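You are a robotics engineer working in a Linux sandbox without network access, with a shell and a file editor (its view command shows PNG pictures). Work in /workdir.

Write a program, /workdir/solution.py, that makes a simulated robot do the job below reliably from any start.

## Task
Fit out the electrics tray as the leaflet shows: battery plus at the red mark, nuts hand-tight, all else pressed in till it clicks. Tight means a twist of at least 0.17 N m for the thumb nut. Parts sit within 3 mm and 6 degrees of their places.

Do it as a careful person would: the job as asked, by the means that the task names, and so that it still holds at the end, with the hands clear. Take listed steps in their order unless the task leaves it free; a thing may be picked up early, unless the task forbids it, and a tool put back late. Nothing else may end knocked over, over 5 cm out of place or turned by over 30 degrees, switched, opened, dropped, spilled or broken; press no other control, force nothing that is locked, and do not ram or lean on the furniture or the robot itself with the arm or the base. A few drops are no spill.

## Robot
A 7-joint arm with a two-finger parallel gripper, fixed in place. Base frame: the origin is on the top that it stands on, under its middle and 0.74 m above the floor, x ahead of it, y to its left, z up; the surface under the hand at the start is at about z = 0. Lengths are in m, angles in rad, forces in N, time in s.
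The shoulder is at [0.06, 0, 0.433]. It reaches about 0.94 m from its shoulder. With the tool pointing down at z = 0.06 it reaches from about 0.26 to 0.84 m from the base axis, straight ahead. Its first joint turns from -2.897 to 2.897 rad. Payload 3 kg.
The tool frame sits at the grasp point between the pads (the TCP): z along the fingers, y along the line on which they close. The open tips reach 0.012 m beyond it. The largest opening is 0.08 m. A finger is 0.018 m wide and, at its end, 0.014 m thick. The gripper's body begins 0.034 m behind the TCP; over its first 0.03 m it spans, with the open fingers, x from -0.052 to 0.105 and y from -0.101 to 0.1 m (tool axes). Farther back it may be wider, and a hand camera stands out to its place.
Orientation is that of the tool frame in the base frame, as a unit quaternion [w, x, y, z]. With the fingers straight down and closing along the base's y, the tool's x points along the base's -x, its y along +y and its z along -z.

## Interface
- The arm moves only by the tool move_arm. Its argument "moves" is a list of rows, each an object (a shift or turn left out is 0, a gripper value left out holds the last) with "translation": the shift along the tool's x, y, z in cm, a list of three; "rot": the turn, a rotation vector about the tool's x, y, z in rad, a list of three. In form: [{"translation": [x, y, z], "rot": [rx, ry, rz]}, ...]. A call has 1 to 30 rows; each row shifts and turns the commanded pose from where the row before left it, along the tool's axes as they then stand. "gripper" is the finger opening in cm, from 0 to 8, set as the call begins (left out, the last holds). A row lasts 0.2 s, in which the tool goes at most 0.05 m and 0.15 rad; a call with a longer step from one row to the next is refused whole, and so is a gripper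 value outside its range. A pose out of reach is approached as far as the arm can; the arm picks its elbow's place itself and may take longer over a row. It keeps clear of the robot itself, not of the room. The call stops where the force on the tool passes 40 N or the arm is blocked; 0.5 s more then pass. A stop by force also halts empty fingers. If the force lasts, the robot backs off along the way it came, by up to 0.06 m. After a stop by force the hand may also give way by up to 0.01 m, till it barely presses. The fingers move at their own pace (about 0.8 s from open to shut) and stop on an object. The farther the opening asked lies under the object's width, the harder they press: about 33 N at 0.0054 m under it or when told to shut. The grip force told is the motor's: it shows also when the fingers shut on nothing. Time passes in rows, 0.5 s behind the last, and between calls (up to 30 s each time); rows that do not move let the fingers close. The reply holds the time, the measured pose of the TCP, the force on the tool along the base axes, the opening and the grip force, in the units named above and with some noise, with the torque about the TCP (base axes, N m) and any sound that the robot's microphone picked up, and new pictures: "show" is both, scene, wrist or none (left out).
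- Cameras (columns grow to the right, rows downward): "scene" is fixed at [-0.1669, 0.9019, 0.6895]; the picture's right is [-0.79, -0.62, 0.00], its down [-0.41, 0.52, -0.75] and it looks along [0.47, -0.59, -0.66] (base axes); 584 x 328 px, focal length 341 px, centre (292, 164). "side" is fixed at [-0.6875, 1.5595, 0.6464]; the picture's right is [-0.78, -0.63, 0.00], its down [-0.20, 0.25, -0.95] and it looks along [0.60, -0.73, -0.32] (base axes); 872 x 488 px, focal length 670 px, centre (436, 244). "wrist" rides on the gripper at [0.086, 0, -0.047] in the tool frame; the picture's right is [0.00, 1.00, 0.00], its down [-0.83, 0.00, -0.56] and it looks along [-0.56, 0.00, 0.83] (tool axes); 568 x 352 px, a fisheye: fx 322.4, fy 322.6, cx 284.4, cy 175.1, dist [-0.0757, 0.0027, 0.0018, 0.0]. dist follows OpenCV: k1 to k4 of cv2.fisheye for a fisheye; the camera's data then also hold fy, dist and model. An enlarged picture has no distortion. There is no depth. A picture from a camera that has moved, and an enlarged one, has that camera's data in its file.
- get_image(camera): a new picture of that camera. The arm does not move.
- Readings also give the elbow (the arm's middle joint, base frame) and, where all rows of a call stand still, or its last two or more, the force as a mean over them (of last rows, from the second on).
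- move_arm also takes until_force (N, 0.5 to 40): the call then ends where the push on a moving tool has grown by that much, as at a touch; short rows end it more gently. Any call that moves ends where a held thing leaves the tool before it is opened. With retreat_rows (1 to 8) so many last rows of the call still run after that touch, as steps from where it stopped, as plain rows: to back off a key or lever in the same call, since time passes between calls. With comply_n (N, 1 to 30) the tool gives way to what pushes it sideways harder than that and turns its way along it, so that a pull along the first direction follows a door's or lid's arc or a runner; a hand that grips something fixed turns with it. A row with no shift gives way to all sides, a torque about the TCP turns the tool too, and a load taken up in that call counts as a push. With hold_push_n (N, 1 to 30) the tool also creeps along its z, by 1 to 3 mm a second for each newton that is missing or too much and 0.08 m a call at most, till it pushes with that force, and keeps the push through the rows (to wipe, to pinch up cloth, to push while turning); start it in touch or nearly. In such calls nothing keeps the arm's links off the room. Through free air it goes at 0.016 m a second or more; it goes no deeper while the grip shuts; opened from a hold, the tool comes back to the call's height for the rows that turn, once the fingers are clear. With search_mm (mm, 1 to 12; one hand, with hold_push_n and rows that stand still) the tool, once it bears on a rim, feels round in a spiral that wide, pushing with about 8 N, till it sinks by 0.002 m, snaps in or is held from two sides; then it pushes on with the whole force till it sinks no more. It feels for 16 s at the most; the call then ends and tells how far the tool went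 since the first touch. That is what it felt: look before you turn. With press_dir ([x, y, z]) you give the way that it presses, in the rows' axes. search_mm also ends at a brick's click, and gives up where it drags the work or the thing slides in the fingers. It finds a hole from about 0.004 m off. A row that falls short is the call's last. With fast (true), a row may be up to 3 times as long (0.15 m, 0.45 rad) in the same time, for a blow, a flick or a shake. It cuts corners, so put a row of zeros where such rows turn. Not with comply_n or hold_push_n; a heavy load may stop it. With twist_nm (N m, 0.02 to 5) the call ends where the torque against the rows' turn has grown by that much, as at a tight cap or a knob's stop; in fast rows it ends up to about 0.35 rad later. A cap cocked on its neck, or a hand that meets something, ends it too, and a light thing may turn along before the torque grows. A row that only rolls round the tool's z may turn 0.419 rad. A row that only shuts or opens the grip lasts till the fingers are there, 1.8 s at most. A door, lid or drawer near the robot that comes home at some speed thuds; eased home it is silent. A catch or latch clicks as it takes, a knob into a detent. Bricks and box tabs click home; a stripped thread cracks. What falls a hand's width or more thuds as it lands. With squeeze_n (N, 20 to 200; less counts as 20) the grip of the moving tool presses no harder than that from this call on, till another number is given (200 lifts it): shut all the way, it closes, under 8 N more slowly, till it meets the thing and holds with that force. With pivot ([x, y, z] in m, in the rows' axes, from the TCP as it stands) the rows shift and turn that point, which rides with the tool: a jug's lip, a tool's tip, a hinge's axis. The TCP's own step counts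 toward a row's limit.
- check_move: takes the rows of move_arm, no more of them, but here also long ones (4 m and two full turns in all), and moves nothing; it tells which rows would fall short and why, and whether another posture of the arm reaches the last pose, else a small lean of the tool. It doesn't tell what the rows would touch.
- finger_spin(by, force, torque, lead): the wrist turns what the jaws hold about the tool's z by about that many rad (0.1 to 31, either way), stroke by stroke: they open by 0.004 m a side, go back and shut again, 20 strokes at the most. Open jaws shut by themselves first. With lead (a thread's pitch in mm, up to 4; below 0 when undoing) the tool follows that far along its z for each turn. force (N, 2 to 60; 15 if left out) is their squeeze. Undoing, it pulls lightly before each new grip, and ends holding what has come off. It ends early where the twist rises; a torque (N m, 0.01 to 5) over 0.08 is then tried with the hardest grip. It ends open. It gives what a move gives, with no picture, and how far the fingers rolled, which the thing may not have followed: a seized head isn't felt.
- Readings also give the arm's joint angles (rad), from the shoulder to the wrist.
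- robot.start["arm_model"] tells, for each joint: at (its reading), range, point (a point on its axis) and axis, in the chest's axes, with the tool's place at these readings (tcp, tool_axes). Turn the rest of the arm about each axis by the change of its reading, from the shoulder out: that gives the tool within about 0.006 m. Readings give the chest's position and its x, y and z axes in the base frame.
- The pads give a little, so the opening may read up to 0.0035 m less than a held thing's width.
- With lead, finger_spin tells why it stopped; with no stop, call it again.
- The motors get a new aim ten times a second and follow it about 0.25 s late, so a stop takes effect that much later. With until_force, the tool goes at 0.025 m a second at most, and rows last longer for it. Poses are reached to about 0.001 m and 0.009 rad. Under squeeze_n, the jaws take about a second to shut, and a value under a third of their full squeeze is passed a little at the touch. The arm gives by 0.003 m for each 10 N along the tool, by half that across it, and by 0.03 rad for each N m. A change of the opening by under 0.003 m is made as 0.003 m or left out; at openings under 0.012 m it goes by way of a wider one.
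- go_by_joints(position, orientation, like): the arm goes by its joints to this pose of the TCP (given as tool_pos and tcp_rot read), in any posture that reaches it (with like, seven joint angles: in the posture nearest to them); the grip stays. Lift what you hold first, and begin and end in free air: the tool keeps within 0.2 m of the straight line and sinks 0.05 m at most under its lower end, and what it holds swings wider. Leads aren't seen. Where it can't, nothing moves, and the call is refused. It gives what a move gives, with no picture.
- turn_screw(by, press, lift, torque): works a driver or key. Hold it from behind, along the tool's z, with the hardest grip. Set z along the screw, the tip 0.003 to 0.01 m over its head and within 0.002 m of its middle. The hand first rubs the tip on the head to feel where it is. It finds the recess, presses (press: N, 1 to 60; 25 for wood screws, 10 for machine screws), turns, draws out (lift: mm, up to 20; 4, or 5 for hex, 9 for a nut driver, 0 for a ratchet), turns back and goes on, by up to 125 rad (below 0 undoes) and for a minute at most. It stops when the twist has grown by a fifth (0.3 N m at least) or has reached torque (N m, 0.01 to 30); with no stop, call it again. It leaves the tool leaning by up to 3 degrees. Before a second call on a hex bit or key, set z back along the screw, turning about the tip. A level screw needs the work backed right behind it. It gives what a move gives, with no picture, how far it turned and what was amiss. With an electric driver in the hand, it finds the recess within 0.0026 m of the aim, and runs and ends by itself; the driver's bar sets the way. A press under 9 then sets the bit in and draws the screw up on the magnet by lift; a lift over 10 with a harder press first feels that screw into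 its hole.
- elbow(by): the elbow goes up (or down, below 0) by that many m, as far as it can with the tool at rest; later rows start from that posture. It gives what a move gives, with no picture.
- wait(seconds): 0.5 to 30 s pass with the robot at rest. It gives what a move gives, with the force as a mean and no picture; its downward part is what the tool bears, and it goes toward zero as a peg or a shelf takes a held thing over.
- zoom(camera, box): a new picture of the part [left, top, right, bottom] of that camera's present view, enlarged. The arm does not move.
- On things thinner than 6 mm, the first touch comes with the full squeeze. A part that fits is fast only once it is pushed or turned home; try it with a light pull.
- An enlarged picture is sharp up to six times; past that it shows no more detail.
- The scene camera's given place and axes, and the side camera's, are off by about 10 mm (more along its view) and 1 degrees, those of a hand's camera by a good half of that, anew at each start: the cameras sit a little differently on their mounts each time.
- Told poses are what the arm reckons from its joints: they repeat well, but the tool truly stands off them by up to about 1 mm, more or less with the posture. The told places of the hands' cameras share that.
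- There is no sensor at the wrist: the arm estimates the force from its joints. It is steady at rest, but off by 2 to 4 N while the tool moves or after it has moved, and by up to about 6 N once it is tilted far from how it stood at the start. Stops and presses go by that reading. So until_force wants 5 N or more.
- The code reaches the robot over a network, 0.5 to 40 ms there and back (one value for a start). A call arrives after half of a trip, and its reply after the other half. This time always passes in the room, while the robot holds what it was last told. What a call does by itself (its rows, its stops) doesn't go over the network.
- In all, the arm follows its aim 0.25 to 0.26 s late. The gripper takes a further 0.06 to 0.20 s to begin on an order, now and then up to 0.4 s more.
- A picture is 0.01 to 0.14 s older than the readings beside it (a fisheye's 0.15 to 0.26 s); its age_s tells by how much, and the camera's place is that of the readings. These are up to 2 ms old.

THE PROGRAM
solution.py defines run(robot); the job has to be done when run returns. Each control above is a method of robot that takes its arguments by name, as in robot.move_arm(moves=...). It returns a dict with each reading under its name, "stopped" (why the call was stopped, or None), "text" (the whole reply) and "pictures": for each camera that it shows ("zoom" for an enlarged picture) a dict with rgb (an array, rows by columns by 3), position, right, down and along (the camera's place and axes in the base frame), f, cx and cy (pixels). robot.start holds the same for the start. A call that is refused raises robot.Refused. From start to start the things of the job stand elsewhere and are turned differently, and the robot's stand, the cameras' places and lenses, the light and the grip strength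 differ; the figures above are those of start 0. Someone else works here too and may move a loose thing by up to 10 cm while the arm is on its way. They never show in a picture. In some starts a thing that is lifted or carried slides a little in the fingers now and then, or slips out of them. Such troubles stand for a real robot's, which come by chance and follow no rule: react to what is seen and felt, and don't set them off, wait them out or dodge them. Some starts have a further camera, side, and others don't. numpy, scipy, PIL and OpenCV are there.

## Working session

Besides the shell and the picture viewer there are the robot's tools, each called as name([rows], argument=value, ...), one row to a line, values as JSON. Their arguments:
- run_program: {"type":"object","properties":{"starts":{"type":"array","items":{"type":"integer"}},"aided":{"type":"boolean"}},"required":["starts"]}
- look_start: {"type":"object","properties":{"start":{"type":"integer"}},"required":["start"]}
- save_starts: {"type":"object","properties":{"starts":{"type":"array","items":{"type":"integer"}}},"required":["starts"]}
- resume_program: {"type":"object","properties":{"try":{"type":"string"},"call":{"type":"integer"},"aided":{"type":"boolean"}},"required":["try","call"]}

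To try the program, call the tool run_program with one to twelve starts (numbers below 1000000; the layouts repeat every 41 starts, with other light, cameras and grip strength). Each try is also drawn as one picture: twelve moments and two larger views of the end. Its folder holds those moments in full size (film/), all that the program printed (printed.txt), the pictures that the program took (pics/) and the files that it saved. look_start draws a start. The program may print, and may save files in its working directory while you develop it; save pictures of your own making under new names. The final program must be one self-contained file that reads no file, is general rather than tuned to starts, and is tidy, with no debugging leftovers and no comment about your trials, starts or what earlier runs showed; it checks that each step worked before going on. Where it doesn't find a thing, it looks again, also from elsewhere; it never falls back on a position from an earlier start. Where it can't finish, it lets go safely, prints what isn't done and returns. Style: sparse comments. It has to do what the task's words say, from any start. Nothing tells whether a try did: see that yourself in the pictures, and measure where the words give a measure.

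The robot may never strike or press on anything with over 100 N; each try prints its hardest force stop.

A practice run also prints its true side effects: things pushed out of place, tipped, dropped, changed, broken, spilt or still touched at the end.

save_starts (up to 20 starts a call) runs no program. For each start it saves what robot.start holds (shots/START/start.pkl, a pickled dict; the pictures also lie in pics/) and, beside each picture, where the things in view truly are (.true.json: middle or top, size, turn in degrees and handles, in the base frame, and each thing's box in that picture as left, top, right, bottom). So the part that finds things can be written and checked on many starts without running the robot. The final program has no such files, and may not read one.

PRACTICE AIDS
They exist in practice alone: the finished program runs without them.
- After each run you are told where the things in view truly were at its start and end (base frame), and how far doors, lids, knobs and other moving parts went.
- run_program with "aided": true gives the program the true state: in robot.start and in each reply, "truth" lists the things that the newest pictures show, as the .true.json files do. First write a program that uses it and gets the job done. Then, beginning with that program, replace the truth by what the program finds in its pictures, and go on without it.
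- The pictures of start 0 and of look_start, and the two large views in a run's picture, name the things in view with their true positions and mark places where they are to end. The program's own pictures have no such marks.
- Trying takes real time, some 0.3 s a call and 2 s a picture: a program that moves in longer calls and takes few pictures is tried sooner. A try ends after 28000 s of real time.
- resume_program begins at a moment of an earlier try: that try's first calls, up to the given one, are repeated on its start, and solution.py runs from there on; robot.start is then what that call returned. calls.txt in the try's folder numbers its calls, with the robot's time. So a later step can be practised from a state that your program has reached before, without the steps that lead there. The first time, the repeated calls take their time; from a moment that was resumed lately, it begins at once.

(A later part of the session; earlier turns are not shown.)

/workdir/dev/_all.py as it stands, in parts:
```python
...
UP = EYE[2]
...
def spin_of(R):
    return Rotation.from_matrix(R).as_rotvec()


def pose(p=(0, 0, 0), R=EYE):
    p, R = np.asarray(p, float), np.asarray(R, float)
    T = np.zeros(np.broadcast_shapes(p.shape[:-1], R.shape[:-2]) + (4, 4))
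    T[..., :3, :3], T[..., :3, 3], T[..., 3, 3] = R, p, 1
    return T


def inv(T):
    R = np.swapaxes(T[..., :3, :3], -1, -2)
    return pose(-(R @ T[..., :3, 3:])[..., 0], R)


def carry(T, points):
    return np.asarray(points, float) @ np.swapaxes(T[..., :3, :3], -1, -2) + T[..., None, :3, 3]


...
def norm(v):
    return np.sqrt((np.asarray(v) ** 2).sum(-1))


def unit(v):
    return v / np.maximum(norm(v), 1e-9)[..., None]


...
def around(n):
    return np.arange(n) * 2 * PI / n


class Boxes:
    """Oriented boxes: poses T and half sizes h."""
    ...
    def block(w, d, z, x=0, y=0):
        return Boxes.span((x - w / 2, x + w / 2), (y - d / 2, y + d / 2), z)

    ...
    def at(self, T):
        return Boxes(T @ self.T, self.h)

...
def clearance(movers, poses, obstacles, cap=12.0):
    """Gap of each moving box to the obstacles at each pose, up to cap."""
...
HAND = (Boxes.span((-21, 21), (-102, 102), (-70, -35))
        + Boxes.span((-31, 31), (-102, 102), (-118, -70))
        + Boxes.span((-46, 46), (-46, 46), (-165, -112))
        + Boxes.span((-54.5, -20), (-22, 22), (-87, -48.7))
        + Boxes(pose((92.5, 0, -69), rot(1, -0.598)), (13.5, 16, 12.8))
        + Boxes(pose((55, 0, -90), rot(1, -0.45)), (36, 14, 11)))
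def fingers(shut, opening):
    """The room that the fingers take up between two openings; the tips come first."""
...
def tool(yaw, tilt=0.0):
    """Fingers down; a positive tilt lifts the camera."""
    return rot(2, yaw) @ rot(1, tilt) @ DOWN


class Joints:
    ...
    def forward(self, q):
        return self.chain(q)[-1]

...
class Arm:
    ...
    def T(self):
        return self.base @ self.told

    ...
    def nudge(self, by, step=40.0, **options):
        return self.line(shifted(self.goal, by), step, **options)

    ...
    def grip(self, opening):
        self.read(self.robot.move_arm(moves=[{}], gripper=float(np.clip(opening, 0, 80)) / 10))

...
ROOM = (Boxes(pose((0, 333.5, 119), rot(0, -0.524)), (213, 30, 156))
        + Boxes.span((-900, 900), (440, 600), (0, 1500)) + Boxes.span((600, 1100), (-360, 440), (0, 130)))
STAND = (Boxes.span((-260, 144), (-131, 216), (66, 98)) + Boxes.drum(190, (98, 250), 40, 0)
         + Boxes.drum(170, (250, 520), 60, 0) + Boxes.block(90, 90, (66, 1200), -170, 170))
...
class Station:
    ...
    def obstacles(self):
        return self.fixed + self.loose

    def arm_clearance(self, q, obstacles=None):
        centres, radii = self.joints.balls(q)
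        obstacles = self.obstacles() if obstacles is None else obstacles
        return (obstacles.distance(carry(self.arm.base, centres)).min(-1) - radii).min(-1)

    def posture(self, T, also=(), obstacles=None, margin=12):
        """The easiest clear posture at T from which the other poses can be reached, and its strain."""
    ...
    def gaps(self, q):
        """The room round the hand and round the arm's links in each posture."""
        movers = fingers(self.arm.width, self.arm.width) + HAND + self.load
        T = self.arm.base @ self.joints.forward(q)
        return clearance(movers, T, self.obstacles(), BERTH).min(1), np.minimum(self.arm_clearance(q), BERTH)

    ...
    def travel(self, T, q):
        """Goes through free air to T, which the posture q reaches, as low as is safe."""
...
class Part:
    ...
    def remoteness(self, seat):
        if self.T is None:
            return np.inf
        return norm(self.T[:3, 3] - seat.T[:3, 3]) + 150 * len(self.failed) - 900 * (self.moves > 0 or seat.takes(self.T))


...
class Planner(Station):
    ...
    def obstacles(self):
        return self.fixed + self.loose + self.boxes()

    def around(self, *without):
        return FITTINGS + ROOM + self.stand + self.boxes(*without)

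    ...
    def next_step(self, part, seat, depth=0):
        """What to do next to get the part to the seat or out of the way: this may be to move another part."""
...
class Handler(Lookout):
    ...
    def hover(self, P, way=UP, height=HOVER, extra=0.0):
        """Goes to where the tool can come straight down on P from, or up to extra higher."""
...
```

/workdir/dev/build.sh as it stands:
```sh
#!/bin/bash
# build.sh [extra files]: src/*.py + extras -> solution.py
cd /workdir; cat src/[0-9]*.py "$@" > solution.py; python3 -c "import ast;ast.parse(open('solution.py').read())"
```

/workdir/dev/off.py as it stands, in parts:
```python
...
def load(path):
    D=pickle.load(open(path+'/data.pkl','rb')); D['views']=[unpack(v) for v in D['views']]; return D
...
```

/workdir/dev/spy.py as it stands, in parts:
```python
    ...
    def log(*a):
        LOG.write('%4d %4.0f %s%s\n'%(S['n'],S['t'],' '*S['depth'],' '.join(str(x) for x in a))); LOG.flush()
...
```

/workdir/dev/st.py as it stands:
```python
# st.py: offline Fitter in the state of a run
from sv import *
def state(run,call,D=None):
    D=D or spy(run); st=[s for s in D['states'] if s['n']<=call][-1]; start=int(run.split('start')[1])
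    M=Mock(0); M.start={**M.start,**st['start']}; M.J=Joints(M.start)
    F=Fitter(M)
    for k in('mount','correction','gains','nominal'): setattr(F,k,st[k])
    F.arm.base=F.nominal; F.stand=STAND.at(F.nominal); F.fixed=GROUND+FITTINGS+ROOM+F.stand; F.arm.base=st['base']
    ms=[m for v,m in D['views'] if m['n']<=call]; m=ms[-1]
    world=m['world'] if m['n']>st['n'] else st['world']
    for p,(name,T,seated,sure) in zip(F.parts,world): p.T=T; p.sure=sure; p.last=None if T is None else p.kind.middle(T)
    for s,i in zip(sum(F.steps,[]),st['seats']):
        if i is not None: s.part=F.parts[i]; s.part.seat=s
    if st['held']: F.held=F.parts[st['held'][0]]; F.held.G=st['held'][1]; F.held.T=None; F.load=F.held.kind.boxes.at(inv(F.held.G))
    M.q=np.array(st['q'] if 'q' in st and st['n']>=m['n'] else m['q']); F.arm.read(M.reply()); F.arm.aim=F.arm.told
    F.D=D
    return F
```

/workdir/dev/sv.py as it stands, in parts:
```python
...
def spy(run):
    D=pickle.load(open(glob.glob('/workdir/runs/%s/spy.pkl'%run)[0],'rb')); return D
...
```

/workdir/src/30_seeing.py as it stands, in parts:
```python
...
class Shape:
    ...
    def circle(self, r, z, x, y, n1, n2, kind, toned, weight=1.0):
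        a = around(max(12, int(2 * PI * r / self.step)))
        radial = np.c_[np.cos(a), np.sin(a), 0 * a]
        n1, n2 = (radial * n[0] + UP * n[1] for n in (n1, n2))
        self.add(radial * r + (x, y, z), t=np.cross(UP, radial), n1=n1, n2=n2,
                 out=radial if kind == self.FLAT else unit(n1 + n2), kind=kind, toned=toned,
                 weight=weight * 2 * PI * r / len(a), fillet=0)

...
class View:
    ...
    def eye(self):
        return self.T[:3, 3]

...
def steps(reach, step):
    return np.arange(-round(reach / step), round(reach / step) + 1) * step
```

```bash
cd /workdir; cat dev/mock.py dev/sim.py dev/resume.py; sed -n 1,200p dev/sv.py
```

```text
# kinematic mock of the robot for planner tests
from off import *
POSES=dict(A=(285,280,-90),B=(235,380,-90),C=(470,68,-135),D=(285,380,-90),E=(285,180,-90),F=(400,-4,-135),G=(380,-235,180),H=(380,-285,180),I=(435,103,-135))
LAY=dict(A=[0,8,11,14,18,28,39,20],B=[1,4,9,34],C=[2,7,10,13,15,22],I=[26],D=[3,5,23,24,31,33,37],E=[6,16,21,25,29,38,40],F=[12,19,30],G=[17,32],H=[36,27,35])
def board_of(s):
    k=[k for k in LAY if s%41 in LAY[k]][0]; x,y,a=POSES[k]; return pose((x,y,0),rot(2,np.radians(a)))
class Mock:
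    class Refused(Exception): pass
    def __init__(s,start=0):
        s.start=pickle.load(open('/workdir/shots/%d/start.pkl'%start,'rb'))
        s.J=Joints(s.start); s.q=np.array(s.start['joint angles']); s.w=0.08; s.log=[]
    def reply(s):
        T=s.J.forward(s.q); x,y,z,w=Rotation.from_matrix(T[:3,:3]).as_quat()
        return {'tcp_rot':[w,x,y,z],'tool_pos':T[:3,3]/1000,'joint angles':s.q,'grip_width':s.w,'ft_force':[0,0,0],'text':'','stopped':None}
    def go_by_joints(s,position,orientation,like):
        s.log.append(('j',round(float(abs(s.q-like).max()),1))); s.q=np.array(like); return s.reply()
    def wait(s,seconds): return s.reply()
    def move_arm(s,moves,gripper=None,**k):
        if gripper is not None: s.w=gripper/100
        T=s.J.forward(s.q)
        for m in moves:
            T=T@pose(np.array(m.get('translation',[0,0,0]))*10,spin(m.get('rot',[0,0,0])))
            q=s.J.follow(s.q,T)
            if q is None or s.J.slack(q)<0: s.log.append(('short',)); r=s.reply(); r['text']='fell short'; return r
            s.q=q
        s.log.append(('l',)); return s.reply()
def station(start):
    S=Station(Mock(start)); S.set_board(board_of(start)); return S
# planner-only simulation on detected poses
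from det import *
def deg(P): return '%+d'%round(np.degrees(np.arccos(np.clip(-P[2,2],-1,1)))*np.sign(P[2,0]+1e-9))
def setup(st):
    S=Planner(Mock(st if os.path.exists('/workdir/shots/%d'%st) else 0)); S.set_board(board_of(st))
    for i,d in enumerate(pickle.load(open('det_%d.pkl'%st,'rb'))):
        p=Part(ORDER[i][1]); p.T=d[1]; S.parts.append(p)
    return S
def simulate(st,only=None):
    S=setup(st); out=[]; t00=time.time(); n=0
    for k,seat in enumerate(sum(leaflet(),[])):
        cands=[p for p in S.parts if p.kind is seat.kind and not p.seat and p.T is not None]
        if not cands: continue
        part=cands[0]; log=[]; t0=time.time()
        for step in range(7 if only is None or k in only else 0):
            S.slots={}
            plan=S.next_step(part,seat)
            if plan.cost==np.inf: log.append('STUCK'); break
            p=plan.part; nm='' if p is part else '[%s]'%p.kind.name[:7]; n+=1
            if plan.push is not None: p.T=shifted(p.T,plan.push-unit(plan.push)*2.5); log.append('%spush%s:%.1f'%(nm,plan.push[:2].round(),plan.cost)); continue
            f='f' if p.kind in FUSES.values() and plan.width<9 else ''
            if plan.goal is seat: log.append('%s%s>%s:%.1f'%(f,deg(plan.P),deg(plan.end@plan.G),plan.cost)); break
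            p.moves+=1; p.G=plan.G
            if plan.goal:
                log.append('%s%s>%s^%.0f@S%d:%.1f'%(f,deg(plan.P),deg(plan.end@plan.G),plan.end[2,3]-plan.goal.T[2,3],plan.goal.T[0,3],plan.cost)); p.T=plan.goal.T; continue
            T0=p.T; p.T=None
            try: T=S.free_spot(p,plan.end,plan.width,p.kind.middle(T0),seat if p is part else None)
            except Trouble: log.append('NOSPOT'); break
            p.T=T; log.append('%s%s%s%s>%s@%d,%d%s:%.1f'%(nm,f,'' if plan.flush else '~',deg(plan.P),deg(T@plan.G),*p.kind.middle(T)[:2],'U' if T[2,2]>.9 else 'L',plan.cost))
        part.T=seat.T; part.seat=seat
        if log: out.append('%s %s%s'%(seat.kind.name[:6].strip(),' '.join(log),' (%.0fs)'%(time.time()-t0) if time.time()-t0>8 else ''))
    print(st,'%.0fs'%(time.time()-t00),n,' | '.join(out),flush=True)
if __name__=='__main__':
    only=None if sys.argv[1]=='all' else list(map(int,sys.argv[1].split(',')))
    for st in sys.argv[2:]: simulate(int(st),only)
# resume.py run call [experiment.py] : builds solution.py that goes on from that call
import sys,pickle,base64,os,glob,zlib,numpy as np
run,call=sys.argv[1],int(sys.argv[2])
D=pickle.load(open('/workdir/runs/%s/spy.pkl'%run,'rb'))
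st=dict([s for s in D['states'] if s['n']<=call+int(os.environ.get('SLACK',0))][-1]); st['call']=call
print('state of call',st['n'],'next',[s['n'] for s in D['states'] if s['n']>call][:2])
if st['n']<call:
    ms=[m for v,m in D['views'] if st['n']<m['n']<=call+int(os.environ.get('SLACK',0))]
    if ms:
        m=ms[-1]; st['world']=m['world']; st['held']=None
        if m.get('held'): st['held']=([i for i,w in enumerate(m['world']) if w[1] is None and w[0]==m['held'][0]][0],m.get('G2',m['held'][1]))
st['lens']=dict(st['lens']); st['lens']['rgb']=np.zeros_like(st['lens']['rgb'])
open('/tmp/state.py','w').write('\nimport pickle,base64,zlib\nSTATE=pickle.loads(zlib.decompress(base64.b64decode(%r)))\n'%base64.b64encode(zlib.compress(pickle.dumps(st))))
os.system('/workdir/dev/build.sh /tmp/state.py %s dev/spy.py'%' '.join(os.path.abspath(a) for a in sys.argv[3:]))
# sv.py run ids... : contact sheet of spy views with overlays
from dims import *
KINDS={k.name:k for k in STOCK}
def spy(run):
    D=pickle.load(open(glob.glob('/workdir/runs/%s/spy.pkl'%run)[0],'rb')); return D
def getview(D,i):
    d,m=D['views'][i]; v=unpack(d); v.blockers=Boxes(*d['blockers']); v.meta=m; return v
if __name__=='__main__':
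    D=spy(sys.argv[1]); ims=[]; size=int(os.environ.get('SZ',480)); ov=int(os.environ.get('OV',1))
    for a in sys.argv[2:]:
        i,*rest=a.split(':'); v=getview(D,int(i)); m=v.meta; shapes=[]
        if m.get('find'): shapes.append((KINDS[m['find'][0]].shape,m['find'][1]))
        if 'G2' in m: shapes.append((KINDS[m['held'][0]].shape,m['tool']@inv(m['G2'])))
        if ov>1: shapes.append((BENCH,np.eye(4)))
        if not ov: shapes=[]
        if rest:
            r=list(map(float,rest[0].split(',')))
            c=np.array(r[:3]) if len(r)>1 else carry(shapes[0][1],[(0,0,9)])[0] if shapes else m['tool'][:3,3]
            img=crop(v,c,r[-1],size,shapes)
        else:
            k=size/max(v.rgb.shape[:2]); img=cv2.resize(v.rgb,None,fx=k,fy=k,interpolation=cv2.INTER_AREA)
            for s,T in shapes: draw(img,v,s,T,k=k)
            img=np.pad(img,((0,size-img.shape[0]),(0,size-img.shape[1]),(0,0)))
        cv2.putText(img,a,(5,18),0,0.6,(255,255,0),2); ims.append(img)
    n=int(os.environ.get('COLS',3)); ims+= [ims[0]*0]*(-len(ims)%n)
    save('a',np.vstack([np.hstack(ims[i:i+n]) for i in range(0,len(ims),n)]))
```

```bash
cd /workdir/dev; export OMP_NUM_THREADS=1 OPENBLAS_NUM_THREADS=1; cat > t40.py <<'E'
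from st import *
np.set_printoptions(precision=2,suppress=True,linewidth=200)
D=spy('038_start1')
for s in D['states']:
    if 55<s['n']<80 or 385<s['n']<402: print(s['n'],s['q'])
for call in (59,389):
    F=state('038_start1',call,D)
    seat=[s for s in F.steps[0] if not s.part][0]
    part=min((p for p in F.parts if p.kind is seat.kind and not p.seat), key=lambda p: p.remoteness(seat))
    plan=F.next_step(part,seat)
    print(call,plan.cost,plan.P[:3,3], 'q0',F.arm.q, 'T0',F.arm.T[:3,3],F.arm.told[:3,3])
    sw=F.arm.swing
    def swing(q,T=None,depth=0):
        a=F.arm.q
        qq=a+np.linspace(0,1,9)[:,None]*(q-a)
        print(' leg to',q); 
        h,l=F.gaps(qq)
        for x,hh,ll in zip(qq,h,l): print('    base',F.joints.forward(x)[:3,3].round(),'board',(F.arm.base@F.joints.forward(x))[:3,3].round(),'z',F.joints.forward(x)[:3,2],round(hh),round(ll))
        sw(q,T)
    F.arm.swing=swing
    F.hover(plan.P,plan.way,extra=0.7*part.kind.radius)
E
python3 t40.py
```

```text
59 [-1.04 -0.76  0.38  2.82  0.38  1.24 -2.72]
63 [ 0.15  0.02 -0.36  2.99 -1.56  0.09 -1.65]
66 [ 0.16  0.05 -0.35  3.   -1.62  0.03 -1.64]
68 [ 0.16  0.06 -0.34  3.   -1.68  0.02 -1.6 ]
70 [ 0.16  0.07 -0.34  3.   -1.69  0.01 -1.59]
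72 [ 0.16  0.07 -0.34  3.01 -1.68  0.   -1.61]
76 [-0.33  0.56  0.24  2.76 -2.48  0.2  -0.84]
389 [ 1.25  0.53  0.02  2.48 -0.05  0.11 -0.25]
389 [ 1.25  0.53  0.02  2.48 -0.05  0.11 -0.25]
392 [ 0.09  0.13  0.22  2.58 -0.23  0.01  0.86]
394 [ 0.06  0.13  0.25  2.59 -0.19 -0.    0.85]
396 [ 0.02  0.13  0.29  2.6  -0.15 -0.01  0.83]
398 [ 0.    0.17  0.3   2.61 -0.12 -0.01  0.83]
59 6.420800312803555 [328.44  17.57  21.88] q0 [-1.04 -0.76  0.38  2.82  0.38  1.24 -2.72] T0 [535.53  59.61 378.96] [ 295.59 -155.91  378.96]
 leg to [-0.17  0.32  0.09  2.85 -2.32  0.04 -0.96]
    base [ 296. -156.  379.] board [536.  60. 379.] z [-0.04  0.19 -0.98] 22 22
    base [ 288. -187.  353.] board [567.  52. 353.] z [-0.23 -0.01 -0.97] 22 22
    base [ 304. -209.  330.] board [588.  68. 330.] z [-0.31 -0.24 -0.92] 22 22
    base [ 337. -209.  302.] board [589. 101. 302.] z [-0.25 -0.44 -0.86] 22 22
    base [ 373. -182.  265.] board [561. 137. 265.] z [-0.1  -0.54 -0.84] 22 22
    base [ 393. -128.  221.] board [507. 157. 221.] z [ 0.07 -0.51 -0.86] 22 22
    base [382. -58. 176.] board [438. 146. 176.] z [ 0.18 -0.38 -0.91] 22 22
    base [333.   8. 137.] board [372.  97. 137.] z [ 0.16 -0.18 -0.97] 22 22
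    base [254.  51. 115.] board [328.  18. 115.] z [ 0.  0. -1.] 22 22
 leg to [-0.31  0.56  0.23  2.75 -2.48  0.2  -0.83]
    base [254.  51. 115.] board [328.  18. 115.] z [ 0.  0. -1.] 22 22
    base [253.  50. 108.] board [330.  17. 108.] z [-0. -0. -1.] 22 22
    base [253.  49. 102.] board [331.  17. 102.] z [-0.01 -0.01 -1.  ] 22 22
    base [253.  48.  95.] board [332.  17.  95.] z [-0.01 -0.01 -1.  ] 22 22
    base [253.  48.  89.] board [332.  17.  89.] z [-0.01 -0.01 -1.  ] 22 22
    base [253.  48.  82.] board [332.  17.  82.] z [-0.01 -0.01 -1.  ] 22 22
    base [253.  49.  75.] board [331.  17.  75.] z [-0.01 -0.01 -1.  ] 22 22
    base [253.  50.  69.] board [330.  17.  69.] z [-0. -0. -1.] 15 22
    base [254.  51.  62.] board [328.  18.  62.] z [ 0.  0. -1.] 15 22
389 6.573499532594715 [253.25 125.07  23.39] q0 [ 1.25  0.53  0.02  2.48 -0.05  0.11 -0.25] T0 [-55.15 -49.04  88.11] [187.26 434.8   87.97]
 leg to [ 0.49 -0.45  0.    2.4  -0.22  0.07  0.51]
    base [187. 435.  88.] board [-55. -49.  88.] z [-0.    0.02 -1.  ] 22 22
    base [246. 462. 150.] board [-83.  10. 150.] z [ 0.06  0.14 -0.99] 22 22
    base [308. 475. 217.] board [-95.  71. 217.] z [ 0.14  0.25 -0.96] 22 22
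    base [368. 472. 290.] board [-92. 131. 290.] z [ 0.24  0.34 -0.91] 22 22
    base [423. 454. 365.] board [-75. 187. 365.] z [ 0.35  0.41 -0.84] 22 22
    base [470. 423. 443.] board [-44. 234. 443.] z [ 0.47  0.45 -0.76] 22 22
    base [506. 380. 522.] board [ -1. 270. 522.] z [ 0.59  0.46 -0.66] 22 22
    base [529. 328. 600.] board [ 51. 293. 600.] z [ 0.7   0.45 -0.55] 22 22
    base [537. 271. 676.] board [108. 301. 676.] z [ 0.8   0.41 -0.43] 22 22
 leg to [-0.28  0.59  0.39  2.73 -0.39  0.03  1.27]
    base [537. 271. 676.] board [108. 301. 676.] z [ 0.8   0.41 -0.43] 22 22
    base [566. 259. 579.] board [120. 330. 579.] z [ 0.75  0.33 -0.57] 22 22
    base [580. 237. 481.] board [142. 344. 481.] z [ 0.67  0.25 -0.7 ] 22 22
    base [578. 209. 387.] board [170. 342. 387.] z [ 0.56  0.18 -0.81] 22 22
    base [559. 180. 299.] board [200. 323. 299.] z [ 0.43  0.13 -0.9 ] 22 22
    base [525. 154. 221.] board [226. 289. 221.] z [ 0.28  0.1  -0.95] 22 22
    base [478. 134. 154.] board [245. 242. 154.] z [ 0.12  0.1  -0.99] 22 22
    base [422. 125. 101.] board [255. 186. 101.] z [-0.03  0.13 -0.99] 22 22
    base [361. 126.  64.] board [253. 125.  64.] z [-0.18  0.19 -0.97] 20 22
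```

```bash
cd /workdir/dev; export OMP_NUM_THREADS=1 OPENBLAS_NUM_THREADS=1; cat > t41.py <<'E'
from st import *
np.set_printoptions(precision=2,suppress=True,linewidth=200)
D=spy('038_start1')
F=state('038_start1',389,D)
print(F.joints.lo,F.joints.hi)
qs=[s['q'] for s in D['states'] if 390<s['n']<400]
b=np.array([-0.28,0.59,0.39,2.73,-0.39,0.03,1.27])
for a in qs[:1]:
    qq=a+np.linspace(0,1,13)[:,None]*(b-a)
    for x in qq:
        T=F.arm.base@F.joints.forward(x)
        g=clearance(fingers(26,26)+HAND,T,F.obstacles(),200)[0]
        print(T[:3,3].round(),T[:3,0],g.round(),F.arm_clearance(x).round())
E
python3 t41.py; ls ../runs/038_start1/film ../runs/038_start1/pics | head -30; cat ../runs/038_start1/printed.txt | sort | uniq -c
```

```text
[-2.86 -1.73 -2.86  0.1  -2.86 -0.58 -3.65] [2.86 1.73 2.86 3.04 2.86 3.12 2.08]
[199. 316. 272.] [-0.35 -0.88 -0.32] [ 48.  44.  65.  60.  73.  67.  75.  97. 115.  76. 157. 147.] 130.0
[208. 305. 248.] [-0.38 -0.88 -0.27] [ 46.  40.  62.  54.  70.  62.  59.  89. 118.  61. 153. 141.] 130.0
[216. 294. 225.] [-0.41 -0.88 -0.22] [ 45.  37.  60.  51.  68.  57.  49.  71. 106.  53. 151. 136.] 129.0
[224. 281. 203.] [-0.45 -0.88 -0.17] [ 46.  37.  61.  49.  69.  55.  43.  61.  93.  49. 150. 133.] 127.0
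[231. 267. 182.] [-0.48 -0.87 -0.12] [ 54.  37.  66.  49.  73.  54.  38.  55.  88.  52. 150. 131.] 126.0
[237. 251. 162.] [-0.51 -0.86 -0.07] [ 62.  40.  74.  50.  81.  54.  35.  50.  85.  59. 140. 130.] 124.0
[243. 235. 144.] [-0.54 -0.84 -0.02] [ 71.  44.  82.  53.  89.  56.  34.  47.  82.  67. 127. 131.] 123.0
[247. 219. 127.] [-0.57 -0.82  0.03] [ 77.  49.  75.  57.  85.  60.  34.  46.  82.  74. 115. 128.] 122.0
[250. 201. 112.] [-0.6  -0.8   0.08] [ 61.  56.  62.  62.  71.  65.  35.  46.  86.  81. 105. 117.] 121.0
[253. 183.  98.] [-0.63 -0.77  0.12] [ 47.  58.  49.  59.  60.  66.  38.  47.  92.  88.  95. 107.] 118.0
[254. 164.  85.] [-0.65 -0.74  0.17] [33. 39. 38. 42. 49. 53. 42. 50. 99. 77. 89. 99.] 113.0
[254. 146.  74.] [-0.68 -0.7   0.22] [ 24.  21.  29.  28.  40.  39.  48.  54. 105.  66.  82.  92.] 107.0
[253. 127.  64.] [-0.7  -0.66  0.26] [ 22.   4.  27.  14.  32.  25.  40.  59. 112.  54.  77.  85.] 101.0
../runs/038_start1/film:
00_0s.png
01_30s.png
02_96s.png
03_128s.png
04_180s.png
05_226s.png
06_313s.png
07_394s.png
08_544s.png
09_671s.png
10_883s.png
11_962s.png

../runs/038_start1/pics:
000_scene.json
000_scene.png
000_side.json
000_side.png
000_wrist.json
000_wrist.png
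004_zoom.json
004_zoom.png
008_zoom.json
008_zoom.png
011_zoom.json
011_zoom.png
012_zoom.json
012_zoom.png
016_zoom.json
      1 SEGMENT 0
      1 Setback: the 10 A fuse slipped from the fingers
      5 Setback: the arm found no way: it found no way there; nothing moved
      4 Setback: the arm was stopped on its way
      2 Setback: the fingers met something beside the 10 A fuse
      3 Setback: the fingers missed the 10 A fuse
      1 Setback: there is no way to take hold of the 10 A fuse
      1 robot 962 s, real 1732 s, cpu 171 s, calls 667
```

View /workdir/runs/038_start1/film.png

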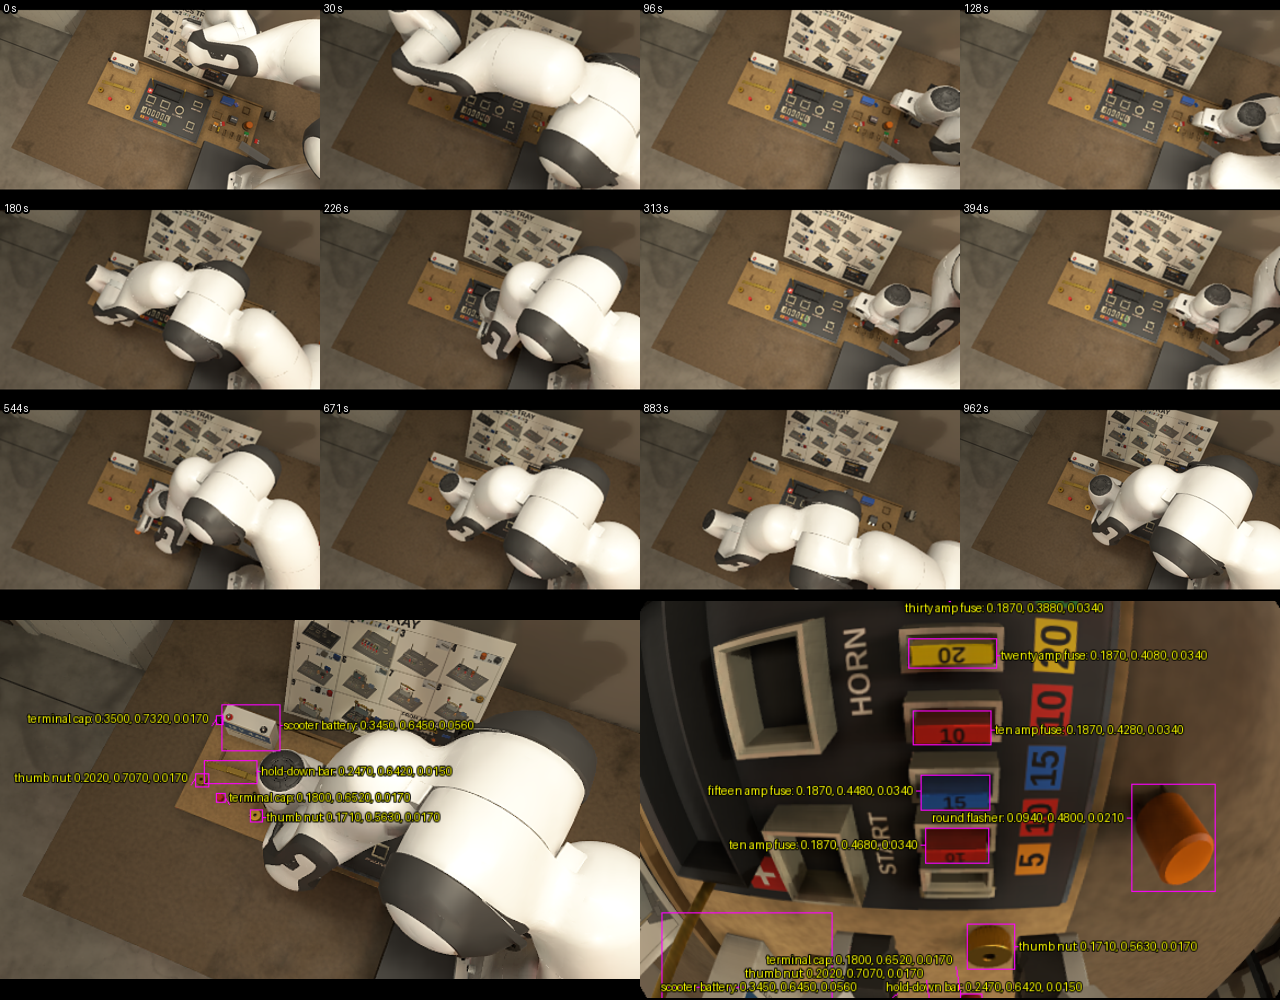

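```bash
cd /workdir/dev; export OMP_NUM_THREADS=1 OPENBLAS_NUM_THREADS=1; cat > t42.py <<'E'
from st import *
np.set_printoptions(precision=2,suppress=True,linewidth=200)
D=spy('038_start1')
F=state('038_start1',389,D); Jn=F.joints
def jac(q):
    Fw=Jn.forward(q+np.r_[np.zeros((1,7)),1e-4*np.eye(7)])
    return np.c_[(Fw[1:,:3,3]-Fw[0,:3,3])/1000,spin_of(Fw[1:,:3,:3]@Fw[0,:3,:3].T)].T/1e-4
def gain(q):
    J=jac(q); P=np.linalg.pinv(J.T)
    return np.linalg.svd(P[:3])[1][0], np.linalg.svd(J*np.r_[1,1,1,.3,.3,.3][:,None])[1][-1]
for s in D['states']:
    if 55<s['n']<80 or 385<s['n']<402: print(s['n'],s['q'],np.array(gain(s['q'])))
allq=[]
for run in glob.glob('/workdir/runs/038_*'):
    allq+=[m['q'] for v,m in spy(os.path.basename(run))['views']]
g=np.array([gain(q) for q in allq]); print(len(g),np.percentile(g[:,0],[5,25,50,75,90,95,99,100]),np.percentile(g[:,1]*100,[0,1,5,25,50,75]))
for i in np.argsort(-g[:,0])[:12]: print(allq[i],g[i])
E
python3 t42.py; grep -h -E "refused|passed its limit|out of reach|blocked" ../runs/03[78]_*/log.txt | sed -E 's/^ *[0-9]+ +[0-9]+ +//' | cut -c1-60 | sed -E 's/\[.*//' | sort | uniq -c; grep -E "refused|passed its limit|out of reach|blocked" ../runs/03[78]_*/log.txt | cut -c9-230 | grep -v "start1/" | head -50
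```

```text
59 [-1.04 -0.76  0.38  2.82  0.38  1.24 -2.72] [5.63 0.16]
63 [ 0.15  0.02 -0.36  2.99 -1.56  0.09 -1.65] [26.55  0.03]
66 [ 0.16  0.05 -0.35  3.   -1.62  0.03 -1.64] [36.38  0.02]
68 [ 0.16  0.06 -0.34  3.   -1.68  0.02 -1.6 ] [38.96  0.02]
70 [ 0.16  0.07 -0.34  3.   -1.69  0.01 -1.59] [42.92  0.02]
72 [ 0.16  0.07 -0.34  3.01 -1.68  0.   -1.61] [44.97  0.02]
76 [-0.33  0.56  0.24  2.76 -2.48  0.2  -0.84] [7.02 0.07]
389 [ 1.25  0.53  0.02  2.48 -0.05  0.11 -0.25] [4.34 0.09]
389 [ 1.25  0.53  0.02  2.48 -0.05  0.11 -0.25] [4.34 0.09]
392 [ 0.09  0.13  0.22  2.58 -0.23  0.01  0.86] [14.75  0.03]
394 [ 0.06  0.13  0.25  2.59 -0.19 -0.    0.85] [15.55  0.02]
396 [ 0.02  0.13  0.29  2.6  -0.15 -0.01  0.83] [16.08  0.02]
398 [ 0.    0.17  0.3   2.61 -0.12 -0.01  0.83] [13.16  0.03]
797 [ 4.34  4.46  5.13  7.41 15.38 22.03 44.31 71.18] [ 0.86  1.31  2.81  6.34  8.66 11.35]
[-1.19  0.38 -0.35  2.81 -1.73 -0.21 -0.57] [71.18  0.01]
[ 1.04  0.36  0.04  2.81  1.37 -0.12  0.25] [58.09  0.01]
[ 0.06  0.39  0.02  2.81  1.66 -0.08  0.65] [54.69  0.01]
[ 0.05  0.39  0.03  2.81  1.64 -0.08  0.67] [54.    0.01]
[ 0.08  0.39  0.    2.81  1.64 -0.07  0.67] [51.27  0.01]
[-0.67  0.41  0.13  2.82  1.73 -0.08  1.12] [49.86  0.01]
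[ 0.09  0.4  -0.01  2.8   1.69 -0.07  0.62] [45.84  0.01]
[ 0.71  0.3  -0.04  2.8  -1.3  -0.09  0.4 ] [45.44  0.01]
[ 0.72  0.3  -0.04  2.81 -1.28 -0.09  0.38] [44.27  0.01]
[ 0.72  0.3  -0.05  2.81 -1.25 -0.09  0.34] [42.66  0.01]
[ 0.71  0.3  -0.04  2.81 -1.26 -0.09  0.37] [42.18  0.01]
[ 0.66  0.3   0.01  2.8  -1.29 -0.08  0.38] [41.96  0.01]
     52 !refused go_by_joints it found no way there; nothing moved
      1 . fing 
      4 . go_b 
      7 . move 
037_start15/log.txt: 162  246   . move [ 93.5 -39.1  53.9] F [-1.8  1.4  3.4] w41.8 ['heard: snap', 'stopped in row 11: the force on the tool passed its limit at 40 N (the readings are from after the stop)']
037_start21/log.txt: 264  764  . fing [-115.4   67.8  130.5] F [0.3 0.2 0.9] w38.0 ['stopped: the force on the tool passed its limit at 40 N (the readings are from after the stop)', 'fingers rolled: 8.552', 'strokes: 4']
038_start13/log.txt: 271  387  !refused go_by_joints it found no way there; nothing moved
038_start13/log.txt: 328  469  !refused go_by_joints it found no way there; nothing moved
038_start23/log.txt: 423  569  !refused go_by_joints it found no way there; nothing moved
038_start26/log.txt: 238  330  !refused go_by_joints it found no way there; nothing moved
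038_start27/log.txt: 537  712  !refused go_by_joints it found no way there; nothing moved
038_start28/log.txt: 208  296  !refused go_by_joints it found no way there; nothing moved
038_start28/log.txt: 578  860  !refused go_by_joints it found no way there; nothing moved
038_start28/log.txt: 579  861  !refused go_by_joints it found no way there; nothing moved
038_start28/log.txt: 580  862  !refused go_by_joints it found no way there; nothing moved
038_start28/log.txt: 581  863  !refused go_by_joints it found no way there; nothing moved
038_start28/log.txt: 582  874  !refused go_by_joints it found no way there; nothing moved
038_start28/log.txt: 583  874  !refused go_by_joints it found no way there; nothing moved
038_start28/log.txt: 584  875  !refused go_by_joints it found no way there; nothing moved
038_start28/log.txt: 585  876  !refused go_by_joints it found no way there; nothing moved
038_start28/log.txt: 587  887  . move [253.6 -81.4  57.1] F [-1.   1.5  2.8] w0.0 ["out of reach, approached as far as the arm can: row 2 (row 2: the arm would meet the robot's body; short by 0.004 m and 0.017 rad)"]
038_start28/log.txt: 588  888   . move [253.5 -81.3  57.1] F [-1.   1.5  2.8] w0.0 ["out of reach, approached as far as the arm can: row 1 (row 1: the arm would meet the robot's body; short by 0.004 m and 0.0 rad)"]
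038_start28/log.txt: 603  914  !refused go_by_joints it found no way there; nothing moved
038_start28/log.txt: 604  916  !refused go_by_joints it found no way there; nothing moved
038_start28/log.txt: 605  917  !refused go_by_joints it found no way there; nothing moved
038_start28/log.txt: 606  918  !refused go_by_joints it found no way there; nothing moved
038_start28/log.txt: 609  928   . move [255.1 -81.6  57.4] F [2.3 2.  1.6] w0.0 ["out of reach, approached as far as the arm can: row 1 (row 1: the arm would meet the robot's body; short by 0.003 m and 0.0 rad)"]
038_start28/log.txt: 626  957   . move [254.4 -82.6  57.2] F [1.7 0.8 4.4] w0.0 ["out of reach, approached as far as the arm can: row 1 (row 1: the arm would meet the robot's body; short by 0.004 m and 0.0 rad)"]
038_start28/log.txt: 642  984  !refused go_by_joints it found no way there; nothing moved
038_start28/log.txt: 643  986  !refused go_by_joints it found no way there; nothing moved
038_start28/log.txt: 644  987  !refused go_by_joints it found no way there; nothing moved
038_start28/log.txt: 645  988  !refused go_by_joints it found no way there; nothing moved
038_start28/log.txt: 648  997   . move [254.9 -82.5  58.2] F [2.3 2.3 1.7] w0.0 ["out of reach, approached as far as the arm can: row 1 (row 1: the arm would meet the robot's body; short by 0.004 m and 0.0 rad)"]
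038_start6/log.txt: 334  560  !refused go_by_joints it found no way there; nothing moved
```

```bash
cd /workdir; cat > dev/exp_body.py <<'E'

def EXPERIMENT(F,log,S):
    import pickle
    arm=F.arm; r=F.robot; out=[]
    def txt(t): return [l for l in t.split('\n') if l and not l.startswith(('t:','tool_pos','tcp_rot','wrist_torque','grip_width','finger_force','elbow','chest'))]
    arm.nudge(UP*80)
    a=np.array([0.49,-0.45,0,2.4,-0.22,0.07,0.51]); b=np.array([-0.28,0.59,0.39,2.73,-0.39,0.03,1.27])
    arm.grip(26)
    arm.swing(a); log(txt(arm.text))
    try: arm.swing(b+[0,-0.08,0,0,0,0,0])
    except Trouble as e: log(e)
    log(txt(arm.text)); r.get_image(camera='scene'); r.get_image(camera='wrist')
    arm.swing(np.array([0.2,0,0,2.3,0,0.8,0]))
    arm.base=np.eye(4); F.fixed=STAND; F.parts=[]
    for yaw in around(8):
        for tilt in (0,0.7,-0.7,0.35,-0.35):
            R=tool(yaw,tilt); P=pose((330,80,150),R)
            low=pose((230,80,20),R)
            q=F.posture(low,[pose((330,80,20),R),P],Boxes.block(1,1,(-900,-899)))[0]
            if q is None: log('no posture',yaw,tilt); continue
            try: F.loose=F.nominal is not None and (ROOM.at(inv(F.nominal))+Boxes.block(2000,2000,(-50,100))); F.travel(P,q)
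            except Trouble as e: log('!',yaw,tilt,e); continue
            for z in (20,55):
                rows=[{'translation':(R.T@np.array([0,0,z-150.])/10).tolist()}]+[{'translation':(R.T@np.array([-8,0,0.])/10).tolist()}]*26
                t=r.check_move(moves=rows)
                out.append((yaw,tilt,z,arm.q,t['text'])); log('%.2f %.2f'%(yaw,tilt),z,t['text'][:260].replace('\n','|'))
    pickle.dump(out,open('body.pkl','wb'))
E
python3 dev/resume.py 038_start1 59 dev/exp_body.py
```

```text
state of call 59 next [63, 66]
```

run_program(starts=[1])

```text
start 1: the program ran to its end; ended at 190 s after 142 calls; force stops 1, the hardest at 40 N; side effects: none; picture: runs/039_start1/film.png
truly, at the start (base frame, m): scooter battery middle [0.345, 0.645, 0.056], turned -90.0 degrees; hold-down bar middle [0.247, 0.642, 0.015], turned 93.0 degrees; five amp fuse middle [0.243, 0.184, 0.012], turned 170.0 degrees; ten amp fuse middle [0.241, 0.0, 0.003], turned -112.0 degrees; fifteen amp fuse middle [0.361, 0.126, 0.012], turned -49.0 degrees; ten amp fuse middle [0.257, 0.158, 0.012], turned 118.0 degrees; twenty amp fuse middle [0.225, 0.169, 0.018], turned -90.0 degrees; thirty amp fuse middle [0.252, 0.052, 0.012], turned -179.0 degrees; thumb nut middle [0.202, 0.707, 0.017], turned -172.0 degrees; thumb nut middle [0.171, 0.563, 0.017], turned -34.0 degrees; terminal cap middle [0.18, 0.652, 0.017], turned -79.0 degrees; terminal cap middle [0.35, 0.732, 0.017], turned -86.0 degrees; square relay middle [0.361, 0.259, 0.021], turned 26.0 degrees; square relay middle [0.285, 0.125, 0.028], turned -90.0 degrees; ignition unit middle [0.35, 0.175, 0.036], turned -90.0 degrees; finned regulator middle [0.362, -0.015, 0.021],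 turned 0.0 degrees
truly, at the end (base frame, m): scooter battery middle [0.345, 0.645, 0.056], turned -90.0 degrees; hold-down bar middle [0.247, 0.642, 0.015], turned 93.0 degrees; five amp fuse middle [0.243, 0.184, 0.012], turned 170.0 degrees; ten amp fuse middle [0.241, 0.0, 0.003], turned -112.0 degrees; fifteen amp fuse middle [0.361, 0.126, 0.012], turned -49.0 degrees; ten amp fuse middle [0.257, 0.158, 0.012], turned 118.0 degrees; twenty amp fuse middle [0.225, 0.169, 0.018], turned -90.0 degrees; thirty amp fuse middle [0.252, 0.052, 0.012], turned -179.0 degrees; thumb nut middle [0.202, 0.707, 0.017], turned -172.0 degrees; thumb nut middle [0.171, 0.563, 0.017], turned -34.0 degrees; terminal cap middle [0.18, 0.652, 0.017], turned -79.0 degrees; terminal cap middle [0.35, 0.732, 0.017], turned -86.0 degrees; square relay middle [0.361, 0.259, 0.021], turned 26.0 degrees; square relay middle [0.285, 0.125, 0.028], turned -90.0 degrees; ignition unit middle [0.35, 0.175, 0.036], turned -90.0 degrees; finned regulator middle [0.362, -0.015, 0.021], turned 0.0 degrees
robot 190 s, real 198 s, cpu 1 s, calls 197
```

```bash
cd /workdir; cut -c1-330 runs/039_start1/log.txt | head -24; ls runs/039_start1/pics | head
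```

```text
  62    4 ['ft_force: [1.6, 0.0, -3.8]', 'joint angles: [0.483, -0.449, 0.009, 2.4, -0.208, 0.068, 0.499]']
  63    6 . go_b [218.2 312.  270.3] F [-1.9 -1.1  6.1] w25.5 ['stopped: the force on the tool passed its limit at 40 N (the readings are from after the stop)']
  63    6 the arm was stopped on its way
  63    6 ['ft_force: [-1.9, -1.1, 6.1]', 'joint angles: [0.047, 0.108, 0.216, 2.592, -0.33, 0.038, 0.963]', 'stops so far: 1, the hardest at 40 N', 'stopped: the force on the tool passed its limit at 40 N (the readings are from after the stop); the commanded pose is now the measured one']
  68   11 0.00 0.00 20 would fall short: row 11, 12, 13, 14, 15, 16, 17, 18, 19, 20, 21, 22, 23, 24, 25, 26, 27 (row 11: the arm would meet the robot's body; short by 0.008 m and 0.0 rad; no clear posture reaches the last pose from here)
  69   11 0.00 0.00 55 would fall short: row 14, 15, 16, 17, 18, 19, 20, 21, 22, 23, 24, 25, 26, 27 (row 14: the arm would meet the robot's body; short by 0.009 m and 0.0 rad; no clear posture reaches the last pose from here)
  72   14 0.00 0.70 20 would fall short: row 21, 22, 23, 24, 25, 26, 27 (row 21: the arm would meet the robot's body; short by 0.005 m and 0.0 rad; no clear posture reaches the last pose from here; it does with the tool turned by [-0.279, 0.367, 0.244] rad about the base axes)
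  73   14 0.00 0.70 55 would fall short: row 20, 21, 22, 23, 24, 25, 26, 27 (row 20: the arm would meet the robot's body; short by 0.003 m and 0.0 rad; no clear posture reaches the last pose from here)
  76   19 0.00 -0.70 20 would fall short: row 1, 2, 3, 4, 5, 6, 7, 8, 9, 10, 11, 12, 13, 14, 15, 16, 17, 18, 19, 20, 21, 22, 23, 24, 25, 26, 27 (row 1: the arm would meet the robot's body; short by 0.009 m and 0.0 rad; no clear posture reaches the last pose from here)
  77   19 0.00 -0.70 55 would fall short: row 4, 5, 6, 7, 8, 9, 10, 11, 12, 13, 14, 15, 16, 17, 18, 19, 20, 21, 22, 23, 24, 25, 26, 27 (row 4: the arm would meet the robot's body; short by 0.009 m and 0.0 rad; no clear posture reaches the last pose from here)
  80   26 0.00 0.35 20 would fall short: row 15, 16, 17, 18, 19, 20, 21, 22, 23, 24, 25, 26, 27 (row 15: the arm would meet the robot's body; short by 0.004 m and 0.0 rad; no clear posture reaches the last pose from here)
  81   26 0.00 0.35 55 would fall short: row 16, 17, 18, 19, 20, 21, 22, 23, 24, 25, 26, 27 (row 16: the arm would meet the robot's body; short by 0.008 m and 0.0 rad; no clear posture reaches the last pose from here)
  83   31 0.00 -0.35 20 would fall short: row 11, 12, 13, 14, 15, 16, 17, 18, 19, 20, 21, 22, 23, 24, 25, 26, 27 (row 11: the arm would meet the robot's body; short by 0.01 m and 0.0 rad; no clear posture reaches the last pose from here)
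  84   31 0.00 -0.35 55 would fall short: row 9, 10, 11, 12, 13, 14, 15, 16, 17, 18, 19, 20, 21, 22, 23, 24, 25, 26, 27 (row 9: the arm would meet the robot's body; short by 0.009 m and 0.0 rad; no clear posture reaches the last pose from here)
  86   39 0.79 0.00 20 would fall short: row 14, 15, 16, 17, 18, 19, 20, 21, 22, 23, 24, 25, 26, 27 (row 14: the arm would meet the robot's body; short by 0.01 m and 0.0 rad; no clear posture reaches the last pose from here)
  87   39 0.79 0.00 55 would fall short: row 13, 14, 15, 16, 17, 18, 19, 20, 21, 22, 23, 24, 25, 26, 27 (row 13: the arm would meet the robot's body; short by 0.004 m and 0.0 rad; no clear posture reaches the last pose from here)
  90   43 0.79 0.70 20 would fall short: row 17, 18, 19, 20, 21, 22, 23, 24, 25, 26, 27 (row 17: the arm would meet the robot's body; short by 0.003 m and 0.0 rad; no clear posture reaches the last pose from here)
  91   43 0.79 0.70 55 would fall short: row 17, 18, 19, 20, 21, 22, 23, 24, 25, 26, 27 (row 17: the arm would meet the robot's body; short by 0.005 m and 0.0 rad; no clear posture reaches the last pose from here)
  91   43 no posture 0.7853981633974483 -0.7
  93   46 0.79 0.35 20 would fall short: row 16, 17, 18, 19, 20, 21, 22, 23, 24, 25, 26, 27 (row 16: the arm would meet the robot's body; short by 0.008 m and 0.0 rad; no clear posture reaches the last pose from here)
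  94   46 0.79 0.35 55 would fall short: row 15, 16, 17, 18, 19, 20, 21, 22, 23, 24, 25, 26, 27 (row 15: the arm would meet the robot's body; short by 0.005 m and 0.0 rad; no clear posture reaches the last pose from here)
  94   46 no posture 0.7853981633974483 -0.35
  96   50 1.57 0.00 20 would fall short: row 12, 13, 14, 15, 16, 17, 18, 19, 20, 21, 22, 23, 24, 25, 26, 27 (row 12: the arm would meet the robot's body; short by 0.01 m and 0.0 rad; no clear posture reaches the last pose from here)
  97   50 1.57 0.00 55 would fall short: row 12, 13, 14, 15, 16, 17, 18, 19, 20, 21, 22, 23, 24, 25, 26, 27 (row 12: the arm would meet the robot's body; short by 0.008 m and 0.0 rad; no clear posture reaches the last pose from here)
000_scene.json
000_scene.png
000_side.json
000_side.png
000_wrist.json
000_wrist.png
006_scene.json
006_scene.png
007_wrist.json
007_wrist.png
```

```bash
cd /workdir; python3 -c "
import cv2,numpy as np
a=cv2.imread('runs/039_start1/pics/006_scene.png'); b=cv2.imread('runs/039_start1/pics/007_wrist.png'); c=cv2.imread('runs/039_start1/pics/000_side.png')
a=cv2.resize(a,(1168,656)); b=cv2.resize(b,(568,352)); c=cv2.resize(c,(600,352))
cv2.imwrite('viz/a.png',np.vstack([a,np.hstack([b,c])]))"
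```

```text
(no output)
```

View /workdir/viz/a.png

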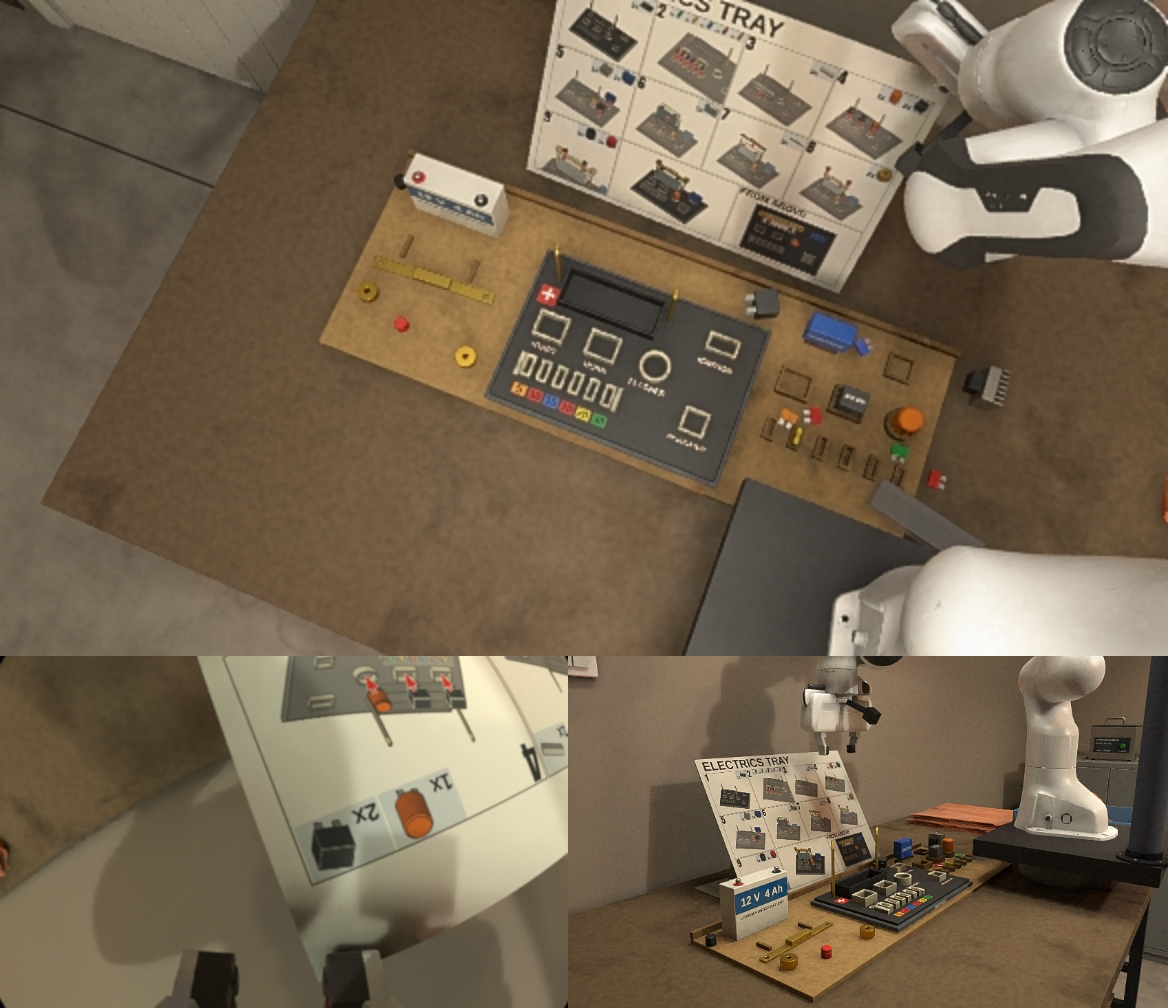

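```bash
cd /workdir/dev; cat > t43.py <<'E'
from st import *
import json
F=state('038_start1',59)
ims=[]
for n in ('007_wrist','006_scene','000_side'):
    j=json.load(open('../runs/039_start1/pics/%s.json'%n)); im=cv2.imread('../runs/039_start1/pics/%s.png'%n); k=1168/im.shape[1] if n!='007_wrist' else 1.5
    im=cv2.resize(im,None,fx=k,fy=k)
    R=np.array([j['right'],j['down'],j['along']]); c=np.array(j['position'])*1000
    C=carry(ROOM.T[0],[(-213,-30,-156),(213,-30,-156),(213,-30,156),(-213,-30,156),(-213,-30,-156)])
    P=np.concatenate([a+np.linspace(0,1,60)[:,None]*(b-a) for a,b in zip(C,C[1:])])
    p=(carry(inv(F.nominal),P)-c)@R.T; p=p[p[:,2]>1]; xy=p[:,:2]/p[:,2:]
    if 'dist' in j and n=='007_wrist':
        th=np.arctan(norm(xy)); xy=unit(xy)*(th*(1+j['dist'][0]*th**2))[:,None]
    for u in (xy*j['f']+(j['cx'],j['cy']))*k: cv2.circle(im,tuple(u.astype(int).tolist()),2,(0,0,255),-1)
    ims.append(im)
cv2.imwrite('../viz/a.png',np.vstack([np.pad(ims[0],((0,0),(0,1168-ims[0].shape[1]),(0,0))),ims[2][:500]]))
E
python3 t43.py
```

```text
(no output)
```

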